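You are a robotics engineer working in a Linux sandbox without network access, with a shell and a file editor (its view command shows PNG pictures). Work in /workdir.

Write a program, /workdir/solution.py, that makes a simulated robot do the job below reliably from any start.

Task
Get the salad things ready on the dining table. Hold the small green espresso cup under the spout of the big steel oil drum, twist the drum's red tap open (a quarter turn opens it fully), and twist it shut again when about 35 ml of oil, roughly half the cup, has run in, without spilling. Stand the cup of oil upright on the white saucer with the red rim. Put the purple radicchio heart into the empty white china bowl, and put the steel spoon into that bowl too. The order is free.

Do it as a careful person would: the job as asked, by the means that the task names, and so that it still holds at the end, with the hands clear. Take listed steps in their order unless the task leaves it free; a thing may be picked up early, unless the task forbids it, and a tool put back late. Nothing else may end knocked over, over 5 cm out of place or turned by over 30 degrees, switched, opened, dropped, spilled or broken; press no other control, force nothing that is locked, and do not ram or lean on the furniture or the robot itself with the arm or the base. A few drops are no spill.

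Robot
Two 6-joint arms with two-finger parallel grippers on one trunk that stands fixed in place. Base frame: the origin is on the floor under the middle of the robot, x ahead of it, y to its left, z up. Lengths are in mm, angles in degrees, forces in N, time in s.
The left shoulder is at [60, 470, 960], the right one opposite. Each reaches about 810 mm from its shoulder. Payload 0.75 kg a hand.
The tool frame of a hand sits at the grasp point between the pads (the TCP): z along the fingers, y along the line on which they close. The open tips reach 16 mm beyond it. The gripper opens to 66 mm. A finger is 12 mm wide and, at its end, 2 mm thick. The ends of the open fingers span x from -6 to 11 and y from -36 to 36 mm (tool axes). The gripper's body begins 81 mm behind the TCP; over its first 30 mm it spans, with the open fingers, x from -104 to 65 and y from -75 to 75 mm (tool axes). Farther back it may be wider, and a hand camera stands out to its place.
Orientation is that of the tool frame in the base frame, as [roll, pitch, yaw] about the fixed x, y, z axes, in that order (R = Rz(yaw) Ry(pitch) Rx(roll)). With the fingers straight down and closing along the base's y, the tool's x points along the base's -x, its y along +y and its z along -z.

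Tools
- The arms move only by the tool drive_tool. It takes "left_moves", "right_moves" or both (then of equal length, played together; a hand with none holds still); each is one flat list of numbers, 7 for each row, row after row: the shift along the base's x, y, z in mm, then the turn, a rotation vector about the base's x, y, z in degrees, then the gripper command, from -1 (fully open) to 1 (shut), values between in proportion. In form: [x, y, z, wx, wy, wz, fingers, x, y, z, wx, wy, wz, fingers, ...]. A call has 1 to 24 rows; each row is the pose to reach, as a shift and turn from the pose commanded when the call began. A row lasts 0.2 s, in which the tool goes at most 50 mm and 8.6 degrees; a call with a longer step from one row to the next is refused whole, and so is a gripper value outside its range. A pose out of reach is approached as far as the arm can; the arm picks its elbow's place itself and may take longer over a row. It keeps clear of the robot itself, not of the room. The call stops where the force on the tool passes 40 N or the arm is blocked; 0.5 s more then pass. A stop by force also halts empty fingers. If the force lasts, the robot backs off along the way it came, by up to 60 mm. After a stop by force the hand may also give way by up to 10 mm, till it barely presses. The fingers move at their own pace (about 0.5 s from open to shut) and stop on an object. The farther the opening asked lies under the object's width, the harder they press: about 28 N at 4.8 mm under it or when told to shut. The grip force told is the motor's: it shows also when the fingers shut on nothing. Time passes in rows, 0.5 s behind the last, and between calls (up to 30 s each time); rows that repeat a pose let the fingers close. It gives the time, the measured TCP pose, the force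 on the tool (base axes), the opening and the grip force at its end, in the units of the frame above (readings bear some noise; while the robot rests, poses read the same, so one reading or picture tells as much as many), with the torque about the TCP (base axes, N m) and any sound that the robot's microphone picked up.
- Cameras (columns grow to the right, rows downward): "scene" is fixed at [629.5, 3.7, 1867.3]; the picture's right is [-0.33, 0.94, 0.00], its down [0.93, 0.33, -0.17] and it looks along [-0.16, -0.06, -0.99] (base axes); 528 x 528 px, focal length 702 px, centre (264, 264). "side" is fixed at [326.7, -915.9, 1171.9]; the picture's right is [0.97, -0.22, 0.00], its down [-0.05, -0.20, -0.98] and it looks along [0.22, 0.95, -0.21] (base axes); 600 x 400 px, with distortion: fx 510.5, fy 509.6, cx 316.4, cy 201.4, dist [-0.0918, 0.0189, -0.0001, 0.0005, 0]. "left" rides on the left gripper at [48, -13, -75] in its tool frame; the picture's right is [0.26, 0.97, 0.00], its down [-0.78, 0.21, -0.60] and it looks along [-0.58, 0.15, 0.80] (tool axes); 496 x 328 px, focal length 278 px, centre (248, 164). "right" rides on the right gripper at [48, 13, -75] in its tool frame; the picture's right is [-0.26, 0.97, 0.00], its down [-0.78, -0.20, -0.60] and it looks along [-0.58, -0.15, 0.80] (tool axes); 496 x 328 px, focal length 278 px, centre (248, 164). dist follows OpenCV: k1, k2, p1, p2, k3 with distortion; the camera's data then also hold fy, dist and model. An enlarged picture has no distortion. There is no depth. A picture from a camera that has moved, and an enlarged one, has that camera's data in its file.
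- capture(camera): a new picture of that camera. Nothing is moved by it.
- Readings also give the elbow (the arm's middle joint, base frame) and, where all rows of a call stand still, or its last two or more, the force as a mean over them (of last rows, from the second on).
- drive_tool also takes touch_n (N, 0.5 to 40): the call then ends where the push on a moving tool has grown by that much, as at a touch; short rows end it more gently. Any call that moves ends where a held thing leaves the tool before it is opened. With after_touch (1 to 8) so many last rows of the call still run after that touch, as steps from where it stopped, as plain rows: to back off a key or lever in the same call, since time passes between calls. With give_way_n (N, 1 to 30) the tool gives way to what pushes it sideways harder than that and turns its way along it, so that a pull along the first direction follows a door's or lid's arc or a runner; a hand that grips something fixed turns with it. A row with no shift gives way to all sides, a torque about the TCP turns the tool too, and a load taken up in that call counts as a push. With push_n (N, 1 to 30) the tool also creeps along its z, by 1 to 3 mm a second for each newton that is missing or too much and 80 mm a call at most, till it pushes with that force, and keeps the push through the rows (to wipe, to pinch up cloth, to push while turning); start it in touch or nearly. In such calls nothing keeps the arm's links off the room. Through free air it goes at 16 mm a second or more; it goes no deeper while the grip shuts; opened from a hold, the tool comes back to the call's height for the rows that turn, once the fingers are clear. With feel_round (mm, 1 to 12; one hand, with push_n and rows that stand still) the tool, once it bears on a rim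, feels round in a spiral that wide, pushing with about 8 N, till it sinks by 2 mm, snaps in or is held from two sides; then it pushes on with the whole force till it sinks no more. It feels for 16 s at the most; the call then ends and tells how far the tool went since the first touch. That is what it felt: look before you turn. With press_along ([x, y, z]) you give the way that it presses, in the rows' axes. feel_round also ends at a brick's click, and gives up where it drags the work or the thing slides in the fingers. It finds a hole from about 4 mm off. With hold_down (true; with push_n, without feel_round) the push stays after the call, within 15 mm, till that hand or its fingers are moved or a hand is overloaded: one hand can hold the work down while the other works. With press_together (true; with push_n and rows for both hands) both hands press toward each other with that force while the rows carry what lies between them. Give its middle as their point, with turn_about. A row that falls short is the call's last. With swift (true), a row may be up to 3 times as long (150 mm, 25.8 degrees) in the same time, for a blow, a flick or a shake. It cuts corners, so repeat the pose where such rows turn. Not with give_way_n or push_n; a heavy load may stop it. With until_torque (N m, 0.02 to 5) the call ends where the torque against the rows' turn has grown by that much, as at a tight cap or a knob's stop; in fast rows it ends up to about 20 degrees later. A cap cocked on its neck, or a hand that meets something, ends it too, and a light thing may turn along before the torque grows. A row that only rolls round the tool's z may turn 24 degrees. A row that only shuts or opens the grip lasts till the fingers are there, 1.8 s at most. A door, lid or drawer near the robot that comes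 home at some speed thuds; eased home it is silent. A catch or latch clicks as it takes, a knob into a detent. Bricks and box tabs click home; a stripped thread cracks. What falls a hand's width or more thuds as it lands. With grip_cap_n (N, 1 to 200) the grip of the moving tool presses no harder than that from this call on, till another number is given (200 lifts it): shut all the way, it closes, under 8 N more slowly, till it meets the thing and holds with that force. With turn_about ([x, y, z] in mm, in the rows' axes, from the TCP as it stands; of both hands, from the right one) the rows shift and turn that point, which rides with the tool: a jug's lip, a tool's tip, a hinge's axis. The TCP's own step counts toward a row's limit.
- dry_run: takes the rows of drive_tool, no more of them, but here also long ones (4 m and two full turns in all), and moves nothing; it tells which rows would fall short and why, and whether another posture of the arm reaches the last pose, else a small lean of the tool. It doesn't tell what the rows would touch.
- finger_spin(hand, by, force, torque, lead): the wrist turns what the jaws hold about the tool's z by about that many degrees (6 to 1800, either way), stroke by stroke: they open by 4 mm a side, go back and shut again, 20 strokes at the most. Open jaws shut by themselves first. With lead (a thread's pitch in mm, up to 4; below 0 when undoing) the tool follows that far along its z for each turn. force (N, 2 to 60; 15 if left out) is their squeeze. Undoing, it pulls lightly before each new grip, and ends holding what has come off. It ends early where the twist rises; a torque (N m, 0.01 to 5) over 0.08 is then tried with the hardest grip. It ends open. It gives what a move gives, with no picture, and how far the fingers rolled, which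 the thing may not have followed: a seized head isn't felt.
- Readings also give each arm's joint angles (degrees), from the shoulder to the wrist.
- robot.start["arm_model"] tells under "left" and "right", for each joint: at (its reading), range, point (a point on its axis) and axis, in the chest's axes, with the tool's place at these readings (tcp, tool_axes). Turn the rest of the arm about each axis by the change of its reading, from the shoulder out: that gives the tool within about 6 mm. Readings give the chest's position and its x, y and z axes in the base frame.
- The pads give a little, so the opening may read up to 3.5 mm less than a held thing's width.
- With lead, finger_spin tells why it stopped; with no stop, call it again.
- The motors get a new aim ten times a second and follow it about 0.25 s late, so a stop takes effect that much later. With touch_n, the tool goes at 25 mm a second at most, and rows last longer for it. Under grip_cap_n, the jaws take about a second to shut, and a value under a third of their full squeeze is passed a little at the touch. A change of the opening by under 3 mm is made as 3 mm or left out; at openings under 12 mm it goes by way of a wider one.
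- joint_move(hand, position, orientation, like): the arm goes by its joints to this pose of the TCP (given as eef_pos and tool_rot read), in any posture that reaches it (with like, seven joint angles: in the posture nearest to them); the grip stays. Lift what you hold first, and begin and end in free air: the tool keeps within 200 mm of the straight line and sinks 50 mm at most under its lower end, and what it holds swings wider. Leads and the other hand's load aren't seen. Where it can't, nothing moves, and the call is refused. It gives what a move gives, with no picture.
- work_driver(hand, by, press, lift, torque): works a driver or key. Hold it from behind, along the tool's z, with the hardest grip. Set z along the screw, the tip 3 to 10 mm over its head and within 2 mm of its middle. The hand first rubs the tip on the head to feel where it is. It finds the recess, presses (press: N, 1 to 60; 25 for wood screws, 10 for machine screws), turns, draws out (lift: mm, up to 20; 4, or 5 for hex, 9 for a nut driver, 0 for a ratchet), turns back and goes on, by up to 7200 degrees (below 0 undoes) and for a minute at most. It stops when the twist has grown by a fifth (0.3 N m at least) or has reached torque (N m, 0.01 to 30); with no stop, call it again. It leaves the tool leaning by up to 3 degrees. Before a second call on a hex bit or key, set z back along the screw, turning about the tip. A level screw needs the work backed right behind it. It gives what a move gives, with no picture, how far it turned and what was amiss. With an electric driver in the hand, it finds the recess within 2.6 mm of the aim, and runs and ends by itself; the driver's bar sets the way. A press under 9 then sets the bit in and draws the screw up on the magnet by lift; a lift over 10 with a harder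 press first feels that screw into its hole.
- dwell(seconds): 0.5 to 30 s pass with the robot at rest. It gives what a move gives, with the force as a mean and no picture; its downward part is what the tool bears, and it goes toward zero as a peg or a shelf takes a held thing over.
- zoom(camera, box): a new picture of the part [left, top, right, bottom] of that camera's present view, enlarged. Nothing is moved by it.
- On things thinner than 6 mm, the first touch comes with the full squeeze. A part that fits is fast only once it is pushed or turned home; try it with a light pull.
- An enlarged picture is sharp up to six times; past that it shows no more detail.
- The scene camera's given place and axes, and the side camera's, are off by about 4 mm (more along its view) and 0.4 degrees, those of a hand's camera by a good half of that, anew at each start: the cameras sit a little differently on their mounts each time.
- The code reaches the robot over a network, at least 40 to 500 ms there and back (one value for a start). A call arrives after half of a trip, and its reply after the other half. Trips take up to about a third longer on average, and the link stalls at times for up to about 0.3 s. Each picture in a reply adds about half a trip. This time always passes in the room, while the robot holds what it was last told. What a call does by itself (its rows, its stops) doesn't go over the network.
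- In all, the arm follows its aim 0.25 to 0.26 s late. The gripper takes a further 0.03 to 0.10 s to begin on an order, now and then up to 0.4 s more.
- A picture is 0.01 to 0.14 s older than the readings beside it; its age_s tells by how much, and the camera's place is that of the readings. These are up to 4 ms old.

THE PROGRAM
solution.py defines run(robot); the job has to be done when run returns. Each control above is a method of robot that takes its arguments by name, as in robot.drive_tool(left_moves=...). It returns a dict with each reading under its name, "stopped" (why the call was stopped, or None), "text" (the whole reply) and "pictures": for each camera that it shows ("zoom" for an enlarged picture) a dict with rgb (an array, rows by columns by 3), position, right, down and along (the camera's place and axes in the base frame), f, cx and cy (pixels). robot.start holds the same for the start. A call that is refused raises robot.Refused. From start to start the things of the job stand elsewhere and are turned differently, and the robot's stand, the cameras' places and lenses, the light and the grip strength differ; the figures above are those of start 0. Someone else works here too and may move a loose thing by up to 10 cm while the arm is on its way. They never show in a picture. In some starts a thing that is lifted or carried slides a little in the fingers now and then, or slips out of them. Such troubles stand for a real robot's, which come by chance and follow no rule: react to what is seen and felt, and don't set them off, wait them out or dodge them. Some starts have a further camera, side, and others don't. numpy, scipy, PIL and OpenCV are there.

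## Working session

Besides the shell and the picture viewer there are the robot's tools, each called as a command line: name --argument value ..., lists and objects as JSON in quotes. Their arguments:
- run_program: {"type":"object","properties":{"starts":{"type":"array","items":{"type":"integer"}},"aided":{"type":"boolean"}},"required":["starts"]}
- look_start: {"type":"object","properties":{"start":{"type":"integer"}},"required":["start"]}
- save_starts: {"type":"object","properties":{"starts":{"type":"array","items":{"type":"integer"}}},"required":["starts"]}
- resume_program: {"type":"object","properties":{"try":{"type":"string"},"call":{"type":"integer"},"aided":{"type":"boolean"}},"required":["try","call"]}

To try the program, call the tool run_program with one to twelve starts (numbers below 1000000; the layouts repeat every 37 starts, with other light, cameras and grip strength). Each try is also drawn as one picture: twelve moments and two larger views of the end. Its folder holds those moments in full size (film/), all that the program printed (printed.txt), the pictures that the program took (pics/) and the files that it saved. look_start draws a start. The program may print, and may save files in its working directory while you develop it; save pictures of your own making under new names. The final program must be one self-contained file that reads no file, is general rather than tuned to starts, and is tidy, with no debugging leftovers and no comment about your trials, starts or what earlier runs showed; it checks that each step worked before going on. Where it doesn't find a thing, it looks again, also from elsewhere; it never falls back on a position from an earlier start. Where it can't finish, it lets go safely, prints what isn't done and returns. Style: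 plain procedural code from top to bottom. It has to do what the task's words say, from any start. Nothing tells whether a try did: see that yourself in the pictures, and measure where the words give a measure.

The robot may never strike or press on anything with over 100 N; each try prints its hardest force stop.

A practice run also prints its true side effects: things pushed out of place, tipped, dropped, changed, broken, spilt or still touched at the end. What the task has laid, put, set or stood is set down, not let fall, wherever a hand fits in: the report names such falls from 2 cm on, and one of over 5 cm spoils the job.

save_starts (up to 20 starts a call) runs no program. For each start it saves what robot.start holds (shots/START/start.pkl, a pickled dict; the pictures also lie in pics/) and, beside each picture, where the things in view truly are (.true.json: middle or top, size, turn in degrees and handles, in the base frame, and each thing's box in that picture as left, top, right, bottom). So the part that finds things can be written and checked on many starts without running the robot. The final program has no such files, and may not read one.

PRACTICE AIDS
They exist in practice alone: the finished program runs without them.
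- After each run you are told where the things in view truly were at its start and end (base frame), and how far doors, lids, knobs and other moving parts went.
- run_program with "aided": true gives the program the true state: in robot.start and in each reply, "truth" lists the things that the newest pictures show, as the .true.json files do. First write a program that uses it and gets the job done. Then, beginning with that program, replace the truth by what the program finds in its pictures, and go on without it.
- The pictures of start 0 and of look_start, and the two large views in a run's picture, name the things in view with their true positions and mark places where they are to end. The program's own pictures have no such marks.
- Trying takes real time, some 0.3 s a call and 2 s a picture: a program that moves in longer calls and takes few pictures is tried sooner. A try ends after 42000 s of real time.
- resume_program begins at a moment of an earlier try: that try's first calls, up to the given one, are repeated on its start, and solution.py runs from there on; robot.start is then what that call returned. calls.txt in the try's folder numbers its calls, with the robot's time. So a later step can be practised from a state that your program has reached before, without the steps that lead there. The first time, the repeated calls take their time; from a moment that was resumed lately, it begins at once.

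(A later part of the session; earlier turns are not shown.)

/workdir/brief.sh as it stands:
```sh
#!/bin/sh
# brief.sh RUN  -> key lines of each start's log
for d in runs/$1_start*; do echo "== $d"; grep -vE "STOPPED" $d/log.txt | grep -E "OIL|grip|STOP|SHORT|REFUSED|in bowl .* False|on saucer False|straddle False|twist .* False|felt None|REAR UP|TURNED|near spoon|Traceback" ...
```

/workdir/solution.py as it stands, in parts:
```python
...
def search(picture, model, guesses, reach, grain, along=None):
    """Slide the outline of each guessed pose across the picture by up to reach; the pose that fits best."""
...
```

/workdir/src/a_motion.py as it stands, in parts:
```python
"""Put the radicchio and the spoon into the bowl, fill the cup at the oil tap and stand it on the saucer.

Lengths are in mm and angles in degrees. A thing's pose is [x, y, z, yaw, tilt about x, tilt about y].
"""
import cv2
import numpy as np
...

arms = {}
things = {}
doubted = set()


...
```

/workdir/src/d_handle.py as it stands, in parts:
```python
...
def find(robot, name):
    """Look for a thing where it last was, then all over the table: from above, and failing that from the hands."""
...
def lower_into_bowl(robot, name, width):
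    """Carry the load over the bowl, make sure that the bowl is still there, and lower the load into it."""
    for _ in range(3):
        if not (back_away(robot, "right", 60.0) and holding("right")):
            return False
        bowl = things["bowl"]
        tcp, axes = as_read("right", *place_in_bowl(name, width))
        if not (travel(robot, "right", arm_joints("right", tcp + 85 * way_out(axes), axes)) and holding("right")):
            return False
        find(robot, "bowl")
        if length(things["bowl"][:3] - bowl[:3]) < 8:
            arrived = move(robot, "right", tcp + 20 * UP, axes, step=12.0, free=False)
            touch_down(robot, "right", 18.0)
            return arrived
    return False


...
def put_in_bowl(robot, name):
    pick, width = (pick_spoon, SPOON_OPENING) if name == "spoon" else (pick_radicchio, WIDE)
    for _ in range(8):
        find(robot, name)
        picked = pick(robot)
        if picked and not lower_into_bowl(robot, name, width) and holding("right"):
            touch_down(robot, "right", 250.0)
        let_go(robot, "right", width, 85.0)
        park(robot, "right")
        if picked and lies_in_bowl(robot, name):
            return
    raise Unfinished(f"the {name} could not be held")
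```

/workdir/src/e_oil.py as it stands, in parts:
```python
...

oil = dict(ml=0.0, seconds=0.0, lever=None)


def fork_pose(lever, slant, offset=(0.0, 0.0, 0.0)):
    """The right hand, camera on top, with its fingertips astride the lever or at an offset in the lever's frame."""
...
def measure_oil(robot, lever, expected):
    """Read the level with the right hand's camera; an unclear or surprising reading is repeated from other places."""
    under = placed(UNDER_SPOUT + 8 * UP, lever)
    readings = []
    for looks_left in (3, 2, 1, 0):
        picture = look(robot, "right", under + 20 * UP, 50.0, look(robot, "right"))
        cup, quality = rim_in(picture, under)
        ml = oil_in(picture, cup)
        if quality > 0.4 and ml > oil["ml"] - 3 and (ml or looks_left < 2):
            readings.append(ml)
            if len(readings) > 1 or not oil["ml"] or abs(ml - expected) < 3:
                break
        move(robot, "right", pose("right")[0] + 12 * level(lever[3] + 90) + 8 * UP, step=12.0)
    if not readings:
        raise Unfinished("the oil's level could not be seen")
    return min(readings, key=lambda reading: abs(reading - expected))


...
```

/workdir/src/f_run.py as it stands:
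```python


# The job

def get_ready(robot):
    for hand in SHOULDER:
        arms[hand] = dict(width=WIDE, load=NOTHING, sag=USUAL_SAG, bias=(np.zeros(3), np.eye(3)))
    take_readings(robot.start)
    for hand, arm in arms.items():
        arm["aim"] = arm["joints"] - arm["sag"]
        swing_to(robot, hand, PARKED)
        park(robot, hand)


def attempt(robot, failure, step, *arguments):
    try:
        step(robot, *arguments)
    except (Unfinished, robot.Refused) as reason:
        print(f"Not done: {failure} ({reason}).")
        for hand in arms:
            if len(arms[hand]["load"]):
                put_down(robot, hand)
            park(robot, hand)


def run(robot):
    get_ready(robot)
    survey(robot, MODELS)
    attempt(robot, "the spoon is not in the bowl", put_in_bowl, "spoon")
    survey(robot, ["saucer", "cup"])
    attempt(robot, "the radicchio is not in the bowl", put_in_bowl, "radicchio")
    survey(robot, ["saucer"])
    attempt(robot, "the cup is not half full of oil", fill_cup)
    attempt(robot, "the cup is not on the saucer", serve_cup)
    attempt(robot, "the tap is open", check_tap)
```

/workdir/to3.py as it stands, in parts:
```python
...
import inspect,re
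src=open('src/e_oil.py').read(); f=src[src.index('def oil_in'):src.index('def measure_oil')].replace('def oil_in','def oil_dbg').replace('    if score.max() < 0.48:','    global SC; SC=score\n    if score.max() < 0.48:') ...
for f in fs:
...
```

run_program --starts '[95,152,159,160,162,164,166,168,170,172,173,174]' --aided true

```text
start 95: the program ran to its end; ended at 302 s after 192 calls; force stops 0; side effects: none; picture: runs/051_start95/film.png
truly, at the start (base frame, mm): espresso cup middle [458.0, 103.0, 816.0], turned -48.0 degrees; saucer middle [382.0, 28.0, 797.0], turned 135.0 degrees; radicchio heart middle [658.0, -35.0, 816.0], turned 135.0 degrees; china bowl middle [700.0, -219.0, 829.0], turned 135.0 degrees; spoon middle [491.0, -75.0, 799.0], turned -138.0 degrees; oil tap middle [592.0, 54.0, 904.0], turned to 0.0 degrees (shut 0.0, open 90.0)
truly, at the end (base frame, mm): espresso cup middle [379.0, 26.0, 824.0], turned -91.0 degrees; saucer middle [382.0, 28.0, 797.0], turned 135.0 degrees; radicchio heart middle [696.0, -247.0, 826.0], turned -175.0 degrees; china bowl middle [697.0, -220.0, 829.0], turned 134.0 degrees; spoon middle [703.0, -175.0, 846.0], turned -116.0 degrees; oil drum middle [719.0, 181.0, 1032.0], turned -45.0 degrees
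truly, parts that move: oil tap turns from 0 (shut) to 90 (open) degrees: 0 at the start, 0 to 0 on the way, 0 at the end

start 152: the program ran to its end; ended at 357 s after 214 calls; force stops 0; side effects: none; picture: runs/051_start152/film.png
truly, at the start (base frame, mm): espresso cup middle [460.0, 134.0, 816.0], turned 135.0 degrees; saucer middle [494.0, 8.0, 797.0], turned -42.0 degrees; radicchio heart middle [658.0, -35.0, 816.0], turned 135.0 degrees; china bowl middle [700.0, -219.0, 829.0], turned 135.0 degrees; spoon middle [530.0, -136.0, 799.0], turned -151.0 degrees; oil tap middle [592.0, 54.0, 904.0], turned to 0.0 degrees (shut 0.0, open 90.0)
truly, at the end (base frame, mm): espresso cup middle [493.0, 12.0, 824.0], turned 102.0 degrees; saucer middle [494.0, 8.0, 797.0], turned -42.0 degrees; radicchio heart middle [673.0, -234.0, 825.0], turned 138.0 degrees; china bowl middle [696.0, -218.0, 829.0], turned 136.0 degrees; spoon middle [735.0, -241.0, 843.0], turned 127.0 degrees; oil drum middle [716.0, 183.0, 1032.0], turned -44.0 degrees; oil tap middle [592.0, 56.0, 904.0], turned to 0.0 degrees (shut 0.0, open 90.0)
truly, parts that move: oil tap turns from 0 (shut) to 90 (open) degrees: 0 at the start, 0 to 3.8 on the way, 0 at the end

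start 159: the program ran to its end; ended at 362 s after 195 calls; force stops 0; side effects: none; picture: runs/051_start159/film.png
truly, at the start (base frame, mm): espresso cup middle [460.0, 134.0, 816.0], turned 135.0 degrees; saucer middle [368.0, 43.0, 797.0], turned -31.0 degrees; radicchio heart middle [658.0, -35.0, 816.0], turned 135.0 degrees; china bowl middle [700.0, -219.0, 829.0], turned 135.0 degrees; spoon middle [512.0, -98.0, 799.0], turned -179.0 degrees; oil tap middle [592.0, 54.0, 904.0], turned to 0.0 degrees (shut 0.0, open 90.0)
truly, at the end (base frame, mm): espresso cup middle [372.0, 46.0, 824.0], turned 90.0 degrees; saucer middle [368.0, 43.0, 797.0], turned -31.0 degrees; radicchio heart middle [668.0, -194.0, 831.0], turned 116.0 degrees; china bowl middle [700.0, -219.0, 829.0], turned 135.0 degrees; spoon middle [721.0, -251.0, 843.0], turned 121.0 degrees; oil drum middle [718.0, 181.0, 1032.0], turned -44.0 degrees
truly, parts that move: oil tap turns from 0 (shut) to 90 (open) degrees: 0 at the start, 0 to 5.2 on the way, -0 at the end

start 160: the program ran to its end; ended at 332 s after 205 calls; force stops 0; side effects: none; picture: runs/051_start160/film.png
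truly, at the start (base frame, mm): espresso cup middle [440.0, 133.0, 816.0], turned 128.0 degrees; saucer middle [496.0, -3.0, 797.0], turned -138.0 degrees; radicchio heart middle [658.0, -35.0, 816.0], turned 135.0 degrees; china bowl middle [700.0, -219.0, 829.0], turned 135.0 degrees; spoon middle [483.0, -136.0, 799.0], turned 130.0 degrees; oil tap middle [592.0, 54.0, 904.0], turned to 0.0 degrees (shut 0.0, open 90.0)
truly, at the end (base frame, mm): espresso cup middle [490.0, 3.0, 824.0], turned 135.0 degrees; saucer middle [496.0, -3.0, 797.0], turned -138.0 degrees; radicchio heart middle [663.0, -235.0, 830.0], turned 167.0 degrees; china bowl middle [700.0, -220.0, 829.0], turned 135.0 degrees; spoon middle [737.0, -239.0, 843.0], turned 135.0 degrees; oil drum middle [718.0, 182.0, 1032.0], turned -44.0 degrees
truly, parts that move: oil tap turns from 0 (shut) to 90 (open) degrees: 0 at the start, 0 to 0 on the way, -0 at the end

start 162: the program ran to its end; ended at 388 s after 193 calls; force stops 0; side effects: none; picture: runs/051_start162/film.png
truly, at the start (base frame, mm): espresso cup middle [525.0, 106.0, 816.0], turned 120.0 degrees; saucer middle [385.0, 91.0, 797.0], turned 137.0 degrees; radicchio heart middle [609.0, 24.0, 816.0], turned 137.0 degrees; china bowl middle [735.0, -184.0, 829.0], turned 135.0 degrees; spoon middle [526.0, -66.0, 799.0], turned -23.0 degrees; oil tap middle [627.0, 90.0, 904.0], turned to 0.0 degrees (shut 0.0, open 90.0)
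truly, at the end (base frame, mm): espresso cup middle [389.0, 92.0, 824.0], turned 108.0 degrees; saucer middle [385.0, 90.0, 797.0], turned 137.0 degrees; radicchio heart middle [709.0, -190.0, 825.0], turned 105.0 degrees; china bowl middle [734.0, -184.0, 829.0], turned 134.0 degrees; spoon middle [772.0, -218.0, 846.0], turned 107.0 degrees; oil tap middle [627.0, 89.0, 904.0], turned to 0.0 degrees (shut 0.0, open 90.0); oil drum middle [753.0, 216.0, 1032.0], turned -45.0 degrees
truly, parts that move: oil tap turns from 0 (shut) to 90 (open) degrees: 0 at the start, 0 to 0 on the way, 0 at the end

start 164: the program ran to its end; ended at 359 s after 194 calls; force stops 0; side effects: none; picture: runs/051_start164/film.png
truly, at the start (base frame, mm): espresso cup middle [460.0, 134.0, 816.0], turned 135.0 degrees; saucer middle [366.0, 43.0, 797.0], turned 95.0 degrees; radicchio heart middle [658.0, -35.0, 816.0], turned 135.0 degrees; china bowl middle [700.0, -219.0, 829.0], turned 135.0 degrees; spoon middle [496.0, -107.0, 799.0], turned 1.0 degrees; oil tap middle [592.0, 54.0, 904.0], turned to 0.0 degrees (shut 0.0, open 90.0)
truly, at the end (base frame, mm): espresso cup middle [368.0, 48.0, 824.0], turned 94.0 degrees; saucer middle [366.0, 43.0, 797.0], turned 95.0 degrees; radicchio heart middle [676.0, -229.0, 822.0], turned 142.0 degrees; china bowl middle [696.0, -221.0, 829.0], turned 131.0 degrees; spoon middle [745.0, -233.0, 847.0], turned 133.0 degrees; oil drum middle [718.0, 181.0, 1032.0], turned -44.0 degrees
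truly, parts that move: oil tap turns from 0 (shut) to 90 (open) degrees: 0 at the start, 0 to 3.9 on the way, 0 at the end

start 166: the program ran to its end; ended at 374 s after 193 calls; force stops 0; side effects: none; picture: runs/051_start166/film.png
truly, at the start (base frame, mm): espresso cup middle [460.0, 134.0, 816.0], turned 135.0 degrees; saucer middle [403.0, 4.0, 797.0], turned 109.0 degrees; radicchio heart middle [658.0, -35.0, 816.0], turned 135.0 degrees; china bowl middle [700.0, -219.0, 829.0], turned 135.0 degrees; spoon middle [530.0, -132.0, 799.0], turned 36.0 degrees; oil tap middle [592.0, 54.0, 904.0], turned to 0.0 degrees (shut 0.0, open 90.0)
truly, at the end (base frame, mm): espresso cup middle [406.0, 11.0, 824.0], turned 97.0 degrees; saucer middle [403.0, 4.0, 797.0], turned 109.0 degrees; radicchio heart middle [671.0, -203.0, 829.0], turned 105.0 degrees; china bowl middle [699.0, -220.0, 829.0], turned 134.0 degrees; spoon middle [729.0, -258.0, 846.0], turned 126.0 degrees; oil drum middle [718.0, 182.0, 1032.0], turned -44.0 degrees
truly, parts that move: oil tap turns from 0 (shut) to 90 (open) degrees: 0 at the start, 0 to 0 on the way, -0 at the end

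start 168: the program ran to its end; ended at 361 s after 191 calls; force stops 0; side effects: none; picture: runs/051_start168/film.png
truly, at the start (base frame, mm): espresso cup middle [460.0, 134.0, 816.0], turned 135.0 degrees; saucer middle [491.0, -4.0, 797.0], turned -34.0 degrees; radicchio heart middle [658.0, -35.0, 816.0], turned 135.0 degrees; china bowl middle [700.0, -219.0, 829.0], turned 135.0 degrees; spoon middle [516.0, -120.0, 799.0], turned -135.0 degrees; oil tap middle [592.0, 54.0, 904.0], turned to 0.0 degrees (shut 0.0, open 90.0)
truly, at the end (base frame, mm): espresso cup middle [491.0, 4.0, 824.0], turned 103.0 degrees; saucer middle [491.0, -4.0, 797.0], turned -34.0 degrees; radicchio heart middle [691.0, -203.0, 820.0], turned 133.0 degrees; china bowl middle [694.0, -223.0, 829.0], turned 129.0 degrees; spoon middle [715.0, -274.0, 847.0], turned 147.0 degrees; oil drum middle [717.0, 182.0, 1032.0], turned -44.0 degrees
truly, parts that move: oil tap turns from 0 (shut) to 90 (open) degrees: 0 at the start, 0 to 0 on the way, 0 at the end

start 170: the program ran to its end; ended at 316 s after 194 calls; force stops 0; side effects: none; picture: runs/051_start170/film.png
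truly, at the start (base frame, mm): espresso cup middle [429.0, 87.0, 816.0], turned -53.0 degrees; saucer middle [331.0, 37.0, 797.0], turned -43.0 degrees; radicchio heart middle [658.0, -35.0, 816.0], turned 135.0 degrees; china bowl middle [700.0, -219.0, 829.0], turned 135.0 degrees; spoon middle [529.0, -118.0, 799.0], turned -134.0 degrees; oil tap middle [592.0, 54.0, 904.0], turned to 0.0 degrees (shut 0.0, open 90.0)
truly, at the end (base frame, mm): espresso cup middle [338.0, 20.0, 824.0], turned -79.0 degrees; saucer middle [331.0, 37.0, 797.0], turned -43.0 degrees; radicchio heart middle [687.0, -245.0, 829.0], turned 153.0 degrees; china bowl middle [698.0, -221.0, 829.0], turned 135.0 degrees; spoon middle [716.0, -179.0, 846.0], turned -123.0 degrees; oil drum middle [718.0, 181.0, 1032.0], turned -44.0 degrees
truly, parts that move: oil tap turns from 0 (shut) to 90 (open) degrees: 0 at the start, 0 to 0 on the way, 0 at the end

start 172: the program ran to its end; ended at 373 s after 226 calls; force stops 0; side effects: none; picture: runs/051_start172/film.png
truly, at the start (base frame, mm): espresso cup middle [460.0, 134.0, 816.0], turned 135.0 degrees; saucer middle [375.0, -4.0, 797.0], turned 35.0 degrees; radicchio heart middle [658.0, -35.0, 816.0], turned 135.0 degrees; china bowl middle [700.0, -219.0, 829.0], turned 135.0 degrees; spoon middle [532.0, -137.0, 799.0], turned 30.0 degrees; oil tap middle [592.0, 54.0, 904.0], turned to 0.0 degrees (shut 0.0, open 90.0)
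truly, at the end (base frame, mm): espresso cup middle [379.0, -2.0, 824.0], turned 95.0 degrees; saucer middle [375.0, -4.0, 797.0], turned 35.0 degrees; radicchio heart middle [677.0, -214.0, 826.0], turned 110.0 degrees; china bowl middle [698.0, -224.0, 829.0], turned 136.0 degrees; spoon middle [737.0, -259.0, 848.0], turned 125.0 degrees; oil drum middle [718.0, 182.0, 1032.0], turned -45.0 degrees
truly, parts that move: oil tap turns from 0 (shut) to 90 (open) degrees: 0 at the start, 0 to 0 on the way, 0 at the end

start 173: the program ran to its end; ended at 315 s after 191 calls; force stops 1, the hardest at 40 N; side effects: none; picture: runs/051_start173/film.png
truly, at the start (base frame, mm): espresso cup middle [460.0, 134.0, 816.0], turned 135.0 degrees; saucer middle [443.0, -21.0, 797.0], turned -138.0 degrees; radicchio heart middle [658.0, -35.0, 816.0], turned 135.0 degrees; china bowl middle [700.0, -219.0, 829.0], turned 135.0 degrees; spoon middle [516.0, -120.0, 799.0], turned -135.0 degrees; oil tap middle [592.0, 54.0, 904.0], turned to 0.0 degrees (shut 0.0, open 90.0)
truly, at the end (base frame, mm): espresso cup middle [442.0, -11.0, 824.0], turned 92.0 degrees; saucer middle [443.0, -21.0, 797.0], turned -138.0 degrees; radicchio heart middle [725.0, -222.0, 823.0], turned 103.0 degrees; china bowl middle [700.0, -223.0, 829.0], turned 136.0 degrees; spoon middle [705.0, -286.0, 848.0], turned 127.0 degrees; oil drum middle [718.0, 182.0, 1032.0], turned -44.0 degrees
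truly, parts that move: oil tap turns from 0 (shut) to 90 (open) degrees: 0 at the start, 0 to 0 on the way, -0 at the end
solution.py:1455: UserWarning: Gimbal lock detected. Setting third angle to zero since it is not possible to uniquely determine all angles.
  r=f(*a,**k); after(r,*a,**k); return r

start 174: the program ran to its end; ended at 324 s after 197 calls; force stops 0; side effects: none; picture: runs/051_start174/film.png
truly, at the start (base frame, mm): espresso cup middle [517.0, 118.0, 816.0], turned -31.0 degrees; saucer middle [453.0, 28.0, 797.0], turned 135.0 degrees; radicchio heart middle [673.0, -61.0, 816.0], turned -149.0 degrees; china bowl middle [771.0, -219.0, 829.0], turned 135.0 degrees; spoon middle [569.0, -17.0, 799.0], turned 54.0 degrees; oil tap middle [662.0, 55.0, 904.0], turned to 0.0 degrees (shut 0.0, open 90.0)
truly, at the end (base frame, mm): espresso cup middle [462.0, 17.0, 824.0], turned -55.0 degrees; saucer middle [453.0, 28.0, 797.0], turned 135.0 degrees; radicchio heart middle [755.0, -199.0, 822.0], turned 105.0 degrees; china bowl middle [764.0, -231.0, 829.0], turned 129.0 degrees; spoon middle [759.0, -269.0, 845.0], turned 68.0 degrees
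truly, parts that move: oil tap turns from 0 (shut) to 90 (open) degrees: 0 at the start, 0 to 0 on the way, 0 at the end
```

```bash
cd /workdir; ./brief.sh 051 | sed -E 's/bias \[[^]]*\]//g; s/near spoon q([0-9.]+) err \[[^]]*\]/spoon \1/g' | cut -c1-700; grep -h "bowlfit" runs/051*/log.txt | grep -o "q[01]\.[0-9]*" | sort | head -5 | tr '\n' ' '; echo; grep -E "in bowl spoon" runs/051_start173/log.txt | cut -c1-260; grep -E "in bowl radicchio" runs/051_start173/log.txt | cut -c1-260;  grep -B3 -A6 STOPPED runs/051_start173/log.txt | cut -c1-200
```

```text
== runs/051_start152
[18 18s] spoon 0.79; [27 34s] grip spoon True 4.4 ; [53 81s] grip radicchio True 55.2 ; [79 124s] grip cup True 52.4 ; [90 146s] grip cup True 52.4 ; [142 235s] OIL 13.3 elev 48 ; [160 266s] OIL 28.8 elev 47 ; [181 300s] OIL 33.0 elev 48 ; 
== runs/051_start159
[18 22s] spoon 0.87; [27 40s] grip spoon True 4.4 ; [53 92s] grip radicchio True 54.2 ; [79 142s] grip cup True 52.2 ; [90 166s] grip cup True 52.2 ; [131 246s] OIL 17.9 elev 43 ; [145 269s] OIL 22.2 elev 45 ; [148 273s] OIL 21.8 elev 45 ; [163 298s] OIL 34.3 elev 45 ; 
== runs/051_start160
[19 19s] spoon 0.89; [28 35s] grip spoon True 3.8 ; [53 78s] grip radicchio True 58.2 ; [78 119s] grip cup True 52.9 ; [88 140s] TURNED CUP; [99 156s] grip cup True 52.2 ; [110 178s] grip cup True 52.0 ; [153 247s] OIL 10.6 elev 47 ; [165 265s] OIL 25.1 elev 47 ; [176 282s] OIL 34.3 elev 47 ; 
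== runs/051_start162
[18 25s] spoon 0.82; [27 45s] grip spoon True 4.2 ; [54 106s] grip radicchio True 56.5 ; [79 157s] grip cup True 53.8 ; [91 183s] grip cup True 53.6 ; [134 265s] OIL 10.2 elev 46 ; [148 291s] OIL 24.3 elev 46 ; [159 314s] OIL 32.6 elev 46 ; 
== runs/051_start164
[18 21s] spoon 0.88; [26 37s] grip spoon True 3.7 ; [54 96s] grip radicchio True 54.1 ; [79 143s] grip cup True 52.4 ; [91 169s] grip cup True 52.7 ; [133 246s] OIL 12.6 elev 48 ; [147 270s] OIL 25.9 elev 48 ; [159 291s] OIL 38.2 elev 46 ; [162 294s] OIL 36.9 elev 47 ; 
== runs/051_start166
[18 22s] spoon 0.79; [27 43s] spoon 0.87; [35 60s] grip spoon True 3.6 ; [62 117s] grip radicchio True 58.5 ; [88 168s] grip cup True 51.9 ; [99 192s] grip cup True 51.9 ; [138 267s] OIL 10.9 elev 47 ; [151 291s] OIL 24.7 elev 46 ; [162 311s] OIL 33.0 elev 47 ; 
== runs/051_start168
[18 22s] spoon 0.84; [28 44s] grip spoon True 3.2 ; [54 96s] grip radicchio True 57.7 ; [81 148s] grip cup True 53.6 ; [92 172s] grip cup True 53.0 ; [135 253s] OIL 11.9 elev 44 ; [148 276s] OIL 24.7 elev 44 ; [160 298s] OIL 33.8 elev 44 ; 
== runs/051_start170
[18 17s] spoon 0.81; [27 35s] spoon 0.88; [35 50s] grip spoon True 3.5 ; [60 91s] grip radicchio True 59.5 ; [85 134s] grip cup True 53.2 ; [96 154s] grip cup True 53.5 ; [137 222s] OIL 12.2 elev 46 ; [150 241s] OIL 25.1 elev 46 ; [162 259s] OIL 33.8 elev 47 ; 
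== runs/051_start172
[18 16s] spoon 0.86; [27 34s] spoon 0.83; [35 49s] grip spoon True 3.5 ; [62 98s] grip radicchio True 55.4 ; [87 139s] grip cup True 52.3 ; [96 159s] grip cup False 47.2 ; [112 183s] grip cup True 52.3 ; [126 212s] grip cup True 52.6 ; [165 277s] OIL 12.2 elev 48 ; [179 297s] OIL 24.3 elev 47 ; [194 318s] OIL 33.0 elev 48 ; 
== runs/051_start173
[18 18s] spoon 0.83; [27 35s] grip spoon True 3.5 ; [53 81s] grip radicchio True 58.8 ; [62 99s]   r 8 at [ 727.9 -224.8  854.5] [ 16.  51. -13.] err [ 23.3   7.1 -69.4] rot 0.7 gap 65.5 q [21. 60. ; [64 104s] REAR UP; [81 129s] grip cup True 51.8 ; [92 151s] grip cup True 51.4 ; [131 219s] OIL 11.2 elev 48 ; [146 242s] OIL 25.1 elev 47 ; [159 261s] OIL 33.4 elev 47 ; 
== runs/051_start174
[20 22s] spoon 0.82; [30 40s] grip spoon True 6.3 ; [57 88s] grip radicchio True 56.1 ; [83 135s] grip cup True 54.4 ; [94 156s] grip cup True 53.1 ; [136 227s] OIL 11.2 elev 45 ; [147 245s] OIL 22.2 elev 46 ; [150 248s] OIL 23.0 elev 46 ; [162 267s] OIL 33.0 elev 46 ; 
== runs/051_start95
[18 16s] spoon 0.90; [27 32s] grip spoon True 4.0 ; [52 74s] grip radicchio True 60.5 ; [78 119s] grip cup True 53.1 ; [90 142s] grip cup True 53.8 ; [131 208s] OIL 10.6 elev 52 ; [145 229s] OIL 24.7 elev 52 ; [159 249s] OIL 33.8 elev 52 ; 
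q0.61 q0.69 q0.75 q0.82 q0.87 
[41 62s] in bowl spoon True [ 728.6 -256.9  840.1  136.4   -1.9    0.3] {'name': 'spoon', 'centre': [723.0, -260.0, 844.0], 'size': [189.0, 39.0, 18.0], 'yaw': 142.0, 'tilt': 34, 'foot_top_z': [783.0, 905.0], 'handles': [[741.0, -274.0, 858.0]]}
[69 112s] in bowl radicchio True [ 735.6 -221.5  824.1   15.5    4.     0.4] {'name': 'radicchio heart', 'centre': [725.0, -222.0, 823.0], 'size': [60.0, 75.0, 52.0], 'yaw': 103.0, 'tilt': 16, 'foot_top_z': [785.0, 861.0]}
[59 95s]   r 4 at [ 733.9 -223.6  850.4] [ 17.  50. -13.] err [-0.   0.5 -1.1] rot 0.1 gap 58.4 q [21. 62. 38. -4. 40. -6.] F [12.  5.  5.] sag [1.5 0.6] 
[60 96s]   r 5 at [ 732.9 -223.7  844.3] [ 17.  50. -13.] err [-1.   0.4 -1.2] rot 0.3 gap 58.4 q [21. 62. 38. -4. 40. -6.] F [-18.  -5.   4.] sag [1.5 0.6] 
[60 96s] touch False
[62 99s] STOPPED drive_tool stopped in row 4 (right hand): the force on the tool passed its limit at 40 N (the readings are from after the stop); the commanded pose is now the measured one
[62 99s]   r 8 at [ 727.9 -224.8  854.5] [ 16.  51. -13.] err [ 23.3   7.1 -69.4] rot 0.7 gap 65.5 q [21. 60. 40. -4. 41. -6.] F [-33. -14.   2.] sag [1.5 0.6] STOP
[63 102s]   r 8 at [ 737.3 -221.6 1010.2] [ 17.  37. -12.] err [  0.3  -0.7 -10.2] rot 0.5 gap 65.5 q [21. 48. 39. -5. 40. -6.] F [31. 10.  2.] sag [1.5 0.6] 
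[64 104s]   r 5 at [ 703.1 -234.7  872. ] [ 15.  53. -14.] err [ 1.1  1.1 -9.4] rot 0.4 gap 65.5 q [21. 52. 51. -6. 40. -6.] F [-1. -1.  3.] sag [1.5 0.6] 
[64 104s] REAR UP
[65 106s]   r 6 at [ 703.2 -231.3  908.9] [ 17.  51. -14.] err [ -1.4   0.6 -15. ] rot 1.0 gap 65.5 q [21. 49. 51. -4. 42. -7.] F [10.  4. -7.] sag [1.5 0.6] 
[66 111s]   r 24 at [ 368.8 -415.5 1059.9] [10. 54.  0.] err [-1.4 -0.2  0. ] rot 1.3 gap 65.5 q [ 10. -31. 126.   0.  49.  -0.] F [14.  4.  4.] sag [1.  0.8] 
```

View /workdir/runs/051_start173/film.png

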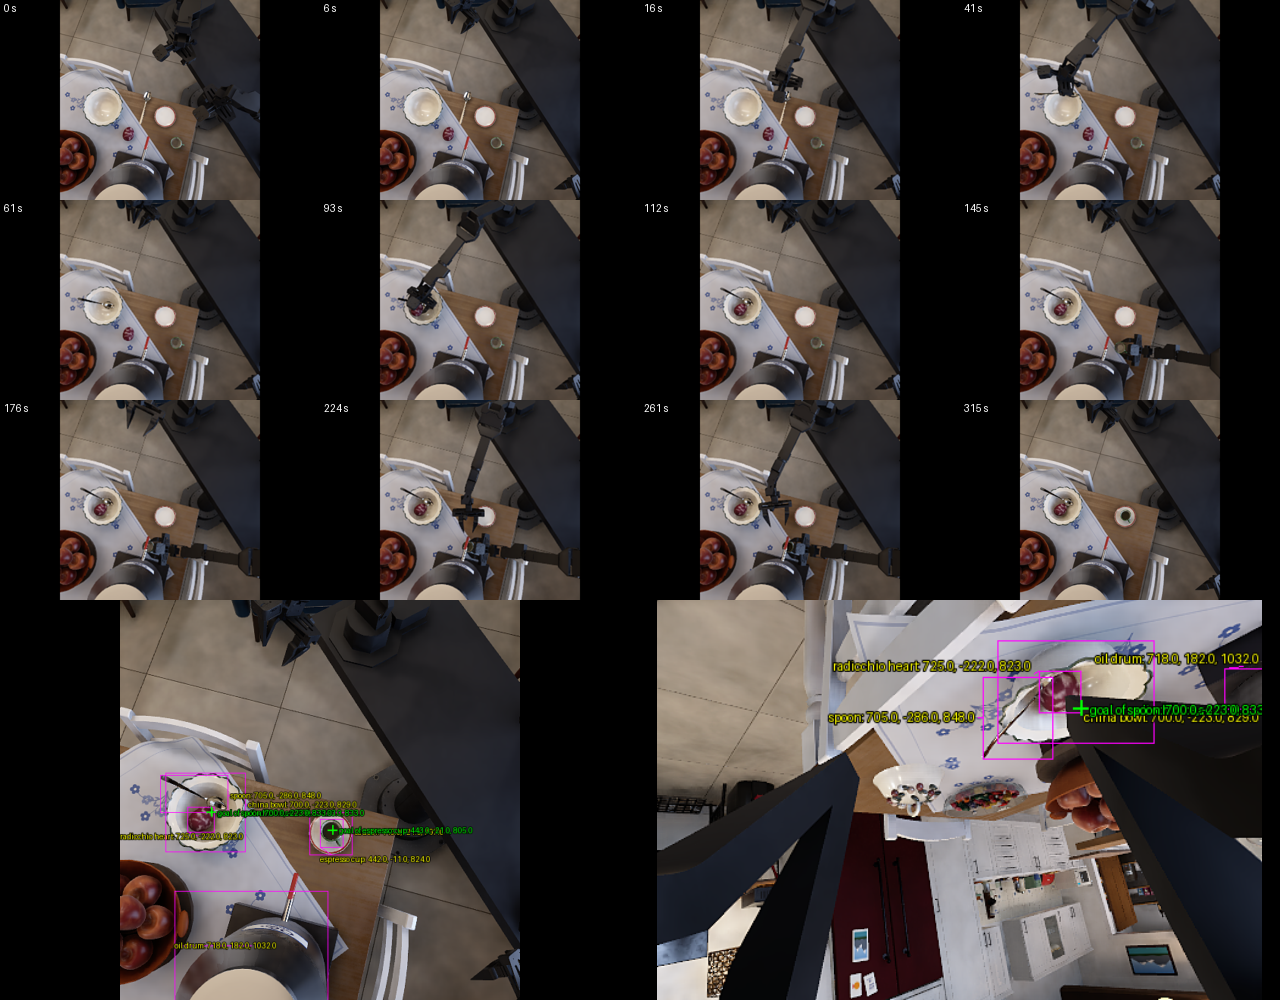

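```bash
cd /workdir; awk -F'[][ ]' '$2>=83 && $2<=113' runs/051_start172/log.txt | cut -c1-190; echo; awk -F'[][ ]' '$2>=78 && $2<=93' runs/050_start157/log.txt | cut -c1-190; grep -E "\[(9[3-6])\]" runs/051_start172/text.txt | cut -c1-300
```

```text
[83 131s] top cup [462.  126.  816.1  -1.4] q1.00 true [467.8 126.2 816.  135.    0. ] err [-5.8 -0.2  0.1]
[83 131s] stayed cup True
[84 133s]   l 5 at [434.6 118.2 842.6] [-11.  28.  -3.] err [-0.1  0.3 -0.5] rot 0.6 gap 65.9 q [ 58.  32. 114.  69. -43. -33.] F [-8.  9.  6.] sag [1.2 0.2] 
[85 133s] near cup [465.9 111.8 816.8 141.   -2.4   2.9] q0.94 true [467.8 126.2 816.  135.    0. ] err [ -1.9 -14.5   0.8]
[86 136s]   l 9 at [463.  115.2 828.6] [-12.  33.  -3.] err [-1.7  2.5 -2.3] rot 0.6 gap 65.9 q [ 53.  34. 109.  72. -36. -40.] F [-9.  9.  5.] sag [1.2 0.2] 
[87 139s] grip cup True 52.3 bias [  4.1 -10.9  -2.2]
[88 141s]   l 8 at [463.6 117.4 854.3] [-12.  33.  -3.] err [-0.4  1.9 -3.6] rot 0.5 gap 53.4 q [ 53.  30. 109.  79. -34. -48.] F [  5.  -8. -10.] sag [1.3 0.3] 
[89 146s]   l 22 at [549.2  96.9 852.3] [-37.  33.  -3.] err [-1.5  0.2 -5.5] rot 0.6 gap 54.6 q [37. 37. 96. -0. -9.  4.] F [-13.   8.   2.] sag [1.6 0.3] 
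[90 148s]   l 7 at [549.9  96.  850.2] [-38.  33.  -3.] err [ 0.7 -0.9  5.9] rot 0.8 gap 54.6 q [ 37.  37.  96.  -1. -10.   4.] F [-2.  1.  8.] sag [1.6 0.3] 
[91 150s]   l 8 at [552.4  95.1 849.9] [-37.  32.  -4.] err [ 3.2 -1.8 11.6] rot 1.5 gap 54.6 q [ 37.  38.  95.  -0. -11.   4.] F [-6.  5. 10.] sag [1.6 0.3] 
[92 151s]   l 2 at [552.6  94.8 849.8] [-37.  32.  -3.] err [ 0.3  0.1 -0.3] rot 0.1 gap 54.6 q [ 37.  38.  95.  -0. -11.   4.] F [-11.   7.   4.] sag [1.6 0.3] 
[92 151s] touch True
[94 155s]   l 8 at [553.5  94.3 828.8] [-37.  32.  -4.] err [0.9 0.  1. ] rot 0.3 gap 65.9 q [ 37.  41.  95.  -1. -13.   4.] F [-6.  7.  6.] sag [1.6 0.2] 
[95 155s] top cup [522.8 109.6 816.    5.9] q0.38 true [572.5  81.  817.  114.    0. ] err [-49.7  28.7  -1. ]
[96 159s] grip cup False 47.2 bias [  4.1 -10.9  -2.2]
[98 163s]   l 7 at [527.3 113.4 895.5] [-38.  31.  -4.] err [ 0.3 -0.1  4. ] rot 0.4 gap 65.9 q [ 37.  28. 104.  -3. -10.   6.] F [11. -9. -8.] sag [1.6 0.2] 
[99 168s]   l 22 at [ 368.1  415.9 1069.8] [-10.  53.   0.] err [-2.1  0.6  9.9] rot 2.1 gap 65.9 q [ 10. -32. 125.   0.  50.  -1.] F [10. -4.  3.] sag [0.9 0.2] 
[101 168s] top lever [603.9  69.  904.  223.8] q1.00 true [ 608.   71.  904. -135.    0.] err [-4.1 -2.  -0. ]
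[102 168s] top cup [525.9 100.1 816.   -7.9] q0.19 true [581.2  83.9 817.  124.    0. ] err [-55.2  16.2  -1. ]
[104 168s] top cup [574.9  84.2 816.    1.1] q0.74 true [581.2  83.9 817.  124.    0. ] err [-6.3  0.3 -1. ]
[105 174s]   l 22 at [505.1 122.9 893.9] [-29.  30.  -0.] err [ 0.7 -0.1  1.8] rot 0.1 gap 65.9 q [ 42.  25. 110.  38. -18. -30.] F [-8.  8.  5.] sag [1.4 0.4] 
[106 176s]   l 5 at [522.3 112.5 852.8] [-29.  30.   0.] err [-1.8  0.3 -0.3] rot 0.4 gap 65.9 q [ 41.  34. 105.  33. -20. -25.] F [-10.   8.   6.] sag [1.3 0.5] 
[107 176s] near cup [574.9  72.5 814.8 129.   -2.7  -0.7] q0.91 true [581.2  83.9 817.  124.    0. ] err [ -6.2 -11.3  -2.2]
[108 176s] top cup [575.   84.  816.    0.4] q0.76 true [581.2  83.9 817.  124.    0. ] err [-6.2  0.1 -1. ]
[108 176s] stayed cup True
[109 178s]   l 5 at [549.4  87.7 837.7] [-30.  28.  -2.] err [-0.9  0.6 -1.5] rot 0.3 gap 65.9 q [ 41.  41.  96.  30. -20. -21.] F [-11.   8.   6.] sag [1.3 0.7] 
[110 178s] near cup [577.4  72.4 813.4 129.   -0.4   6. ] q0.90 true [581.2  83.9 817.  124.    0. ] err [ -3.8 -11.5  -3.6]
[111 180s]   l 9 at [578.1  72.4 827.2] [-31.  35.  -4.] err [ 1.  -1.  -0.3] rot 0.4 gap 65.9 q [ 40.  46.  83.  64.  -8. -55.] F [-12.   6.   8.] sag [1.3 0.7] 
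[112 183s] grip cup True 52.3 bias [  5.2 -12.6  -3.3]
[113 186s]   swivel l [ -1.4  -5.  -10.4 -16.7 -23.3 -29.6 -35.  -38.6 -40.  -40. ] -> -38.7 at [554.5  41.5 827.9] gap 52.3 dq [3.5, 0.0, 0.0, -0.2, 1.6, -0.4, -1.3] F [-2.  2.  2.] tap -0.

[78 134s] grip cup True 51.6 bias [13.1 36.9 -7.2]
[79 136s]   l 8 at [412.1 180.9 852.9] [-9. 34. -2.] err [ 1.  -0.5  0. ] rot 0.3 gap 51.6 q [ 55.  21. 127.  72. -39. -36.] F [  7. -11. -12.] sag [1.1 0.3] 
[80 142s]   l 22 at [560.  145.9 848.5] [-33.  34.  -1.] err [-1.6  0.1 -4.3] rot 0.5 gap 51.6 q [ 33.  34. 101.   1. -11.   1.] F [-14.   8.   4.] sag [1.3 0.4] 
[81 144s]   l 7 at [560.2 146.6 839.6] [-33.  34.  -1.] err [ 0.2  0.7 -0.9] rot 0.2 gap 51.6 q [ 33.  36. 101.   0. -12.   1.] F [-9.  4.  4.] sag [1.3 0.4] 
[82 145s]   l 5 at [560.1 146.7 832.9] [-33.  34.  -1.] err [ 0.1  0.8 -1.6] rot 0.1 gap 51.6 q [ 33.  37. 101.   0. -13.   1.] F [2. 1. 5.] sag [1.3 0.4] 
[83 147s]   l 5 at [560.5 146.  830.5] [-33.  34.  -1.] err [0.5 0.1 2. ] rot 0.5 gap 51.6 q [ 33.  37. 101.  -1. -14.   2.] F [-12.   8.   9.] sag [1.3 0.4] 
[84 149s]   l 7 at [563.  144.6 830. ] [-33.  33.  -1.] err [ 3.  -1.3  7.5] rot 1.0 gap 51.6 q [ 33.  38. 100.  -1. -15.   2.] F [-14.   9.  10.] sag [1.3 0.4] 
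[85 150s]   l 2 at [563.2 144.4 830.1] [-33.  33.  -1.] err [-0.2 -0.2 -0.5] rot 0.2 gap 51.6 q [ 33.  38. 100.  -1. -15.   2.] F [-9.  4.  8.] sag [1.3 0.4] 
[85 150s] touch True
[87 153s]   l 4 at [563.8 144.3 823.5] [-33.  33.  -1.] err [ 0.1 -0.4  0.7] rot 0.3 gap 65.6 q [ 33.  39. 100.  -1. -16.   2.] F [-9.  5.  6.] sag [1.3 0.5] 
[88 153s] top cup [548.4 114.8 816.    1.2] q1.00 true [551.  119.6 816.  -74.    1. ] err [-2.6 -4.8 -0. ]
[89 157s] grip cup False 50.4 bias [13.1 36.9 -7.2]
[91 161s]   l 7 at [538.7 162.7 885.9] [-33.  32.  -1.] err [ 1.8 -0.2  1.3] rot 0.2 gap 65.6 q [ 33.  26. 108.  -1. -12.   2.] F [ 13. -10. -10.] sag [1.3 0.5] 
[92 165s]   l 20 at [ 368.8  415.6 1069. ] [-10.  53.  -0.] err [-1.4  0.3  9.1] rot 1.8 gap 65.6 q [ 10. -31. 125.   0.  50.  -0.] F [12. -4.  5.] sag [0.9 0.3] 
[93] clock: 153.2
[94] clock: 155.3
[96] clock: 158.9
```

```bash
cd /workdir; python - <<'EOF'
def sub(f,old,new):
    s=open(f).read(); assert s.count(old)==1,(f,old); open(f,'w').write(s.replace(old,new))
sub('src/e_oil.py','''if quality > 0.4 and ml > oil["ml"] - 3 and (ml or looks_left < 2):''','''if quality > 0.4 and (ml or (looks_left < 2 and not oil["ml"])):''')
sub('src/e_oil.py','''
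oil = dict(ml=0.0, seconds=0.0, lever=None)

''','''
''')
sub('src/a_motion.py','''arms = {}
things = {}
doubted = set()
''','''# What is known so far: each arm's state, the poses of the things that stand free, which of them have seemed moved,
# and the progress at the tap.
arms = {}
things = {}
doubted = set()
oil = {}
''')
sub('src/f_run.py','''def get_ready(robot):
''','''def get_ready(robot):
    things.clear()
    doubted.clear()
    oil.update(ml=0.0, seconds=0.0, lever=None)
''')
sub('src/d_handle.py','''    for _ in range(8):
        find(robot, name)
''','''    find(robot, "bowl")
    for _ in range(8):
        find(robot, name)
''')
sub('src/a_motion.py','''stand it on the saucer.

Lengths''','''stand it on the saucer.

Things are found by fitting their outlines to the scene camera's pictures, and again from close by with a hand's
camera. The right hand moves the spoon and the radicchio and works the tap, while the left hand holds the cup.
Lengths''')
EOF
sed -n '/^CUP_INSIDE/,/^def fork_pose/p' src/e_oil.py; cat src/*.py > solution.py; awk 'length>125' solution.py; python -m pyflakes solution.py 2>&1 | head; python - <<'EOF'
import ast,re
s=open('/workdir/solution.py').read(); t=ast.parse(s)
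names=[n.name for n in t.body if isinstance(n,(ast.FunctionDef,ast.ClassDef))]+[x.id for n in t.body if isinstance(n,ast.Assign) for tg in n.targets for x in ast.walk(tg) if isinstance(x,ast.Name)]
print('unused:',[n for n in names if len(re.findall(r'\b'+n+r'\b',s))<2], 'dups',[n for n in set(names) if names.count(n)>1])
print([l for l in s.split('\n') if re.search(r'print\(|open\(|truth|pickle|import ',l)]); print(len(s.split('\n')))
EOF
cp solution.py final_candidate1.py
```

```text
CUP_INSIDE = np.array([[-22.0, 13.5], [-10.4, 22.0], [7.0, 23.9], [25.0, 24.9]])


def fork_pose(lever, slant, offset=(0.0, 0.0, 0.0)):
python3.13: No module named pyflakes
unused: ['dot'] dups []
['import cv2', 'import numpy as np', 'from scipy.optimize import differential_evolution, least_squares', 'from scipy.signal import fftconvolve', 'from scipy.spatial.transform import Rotation', '        print(f"Not done: {failure} ({reason}).")']
1414
```

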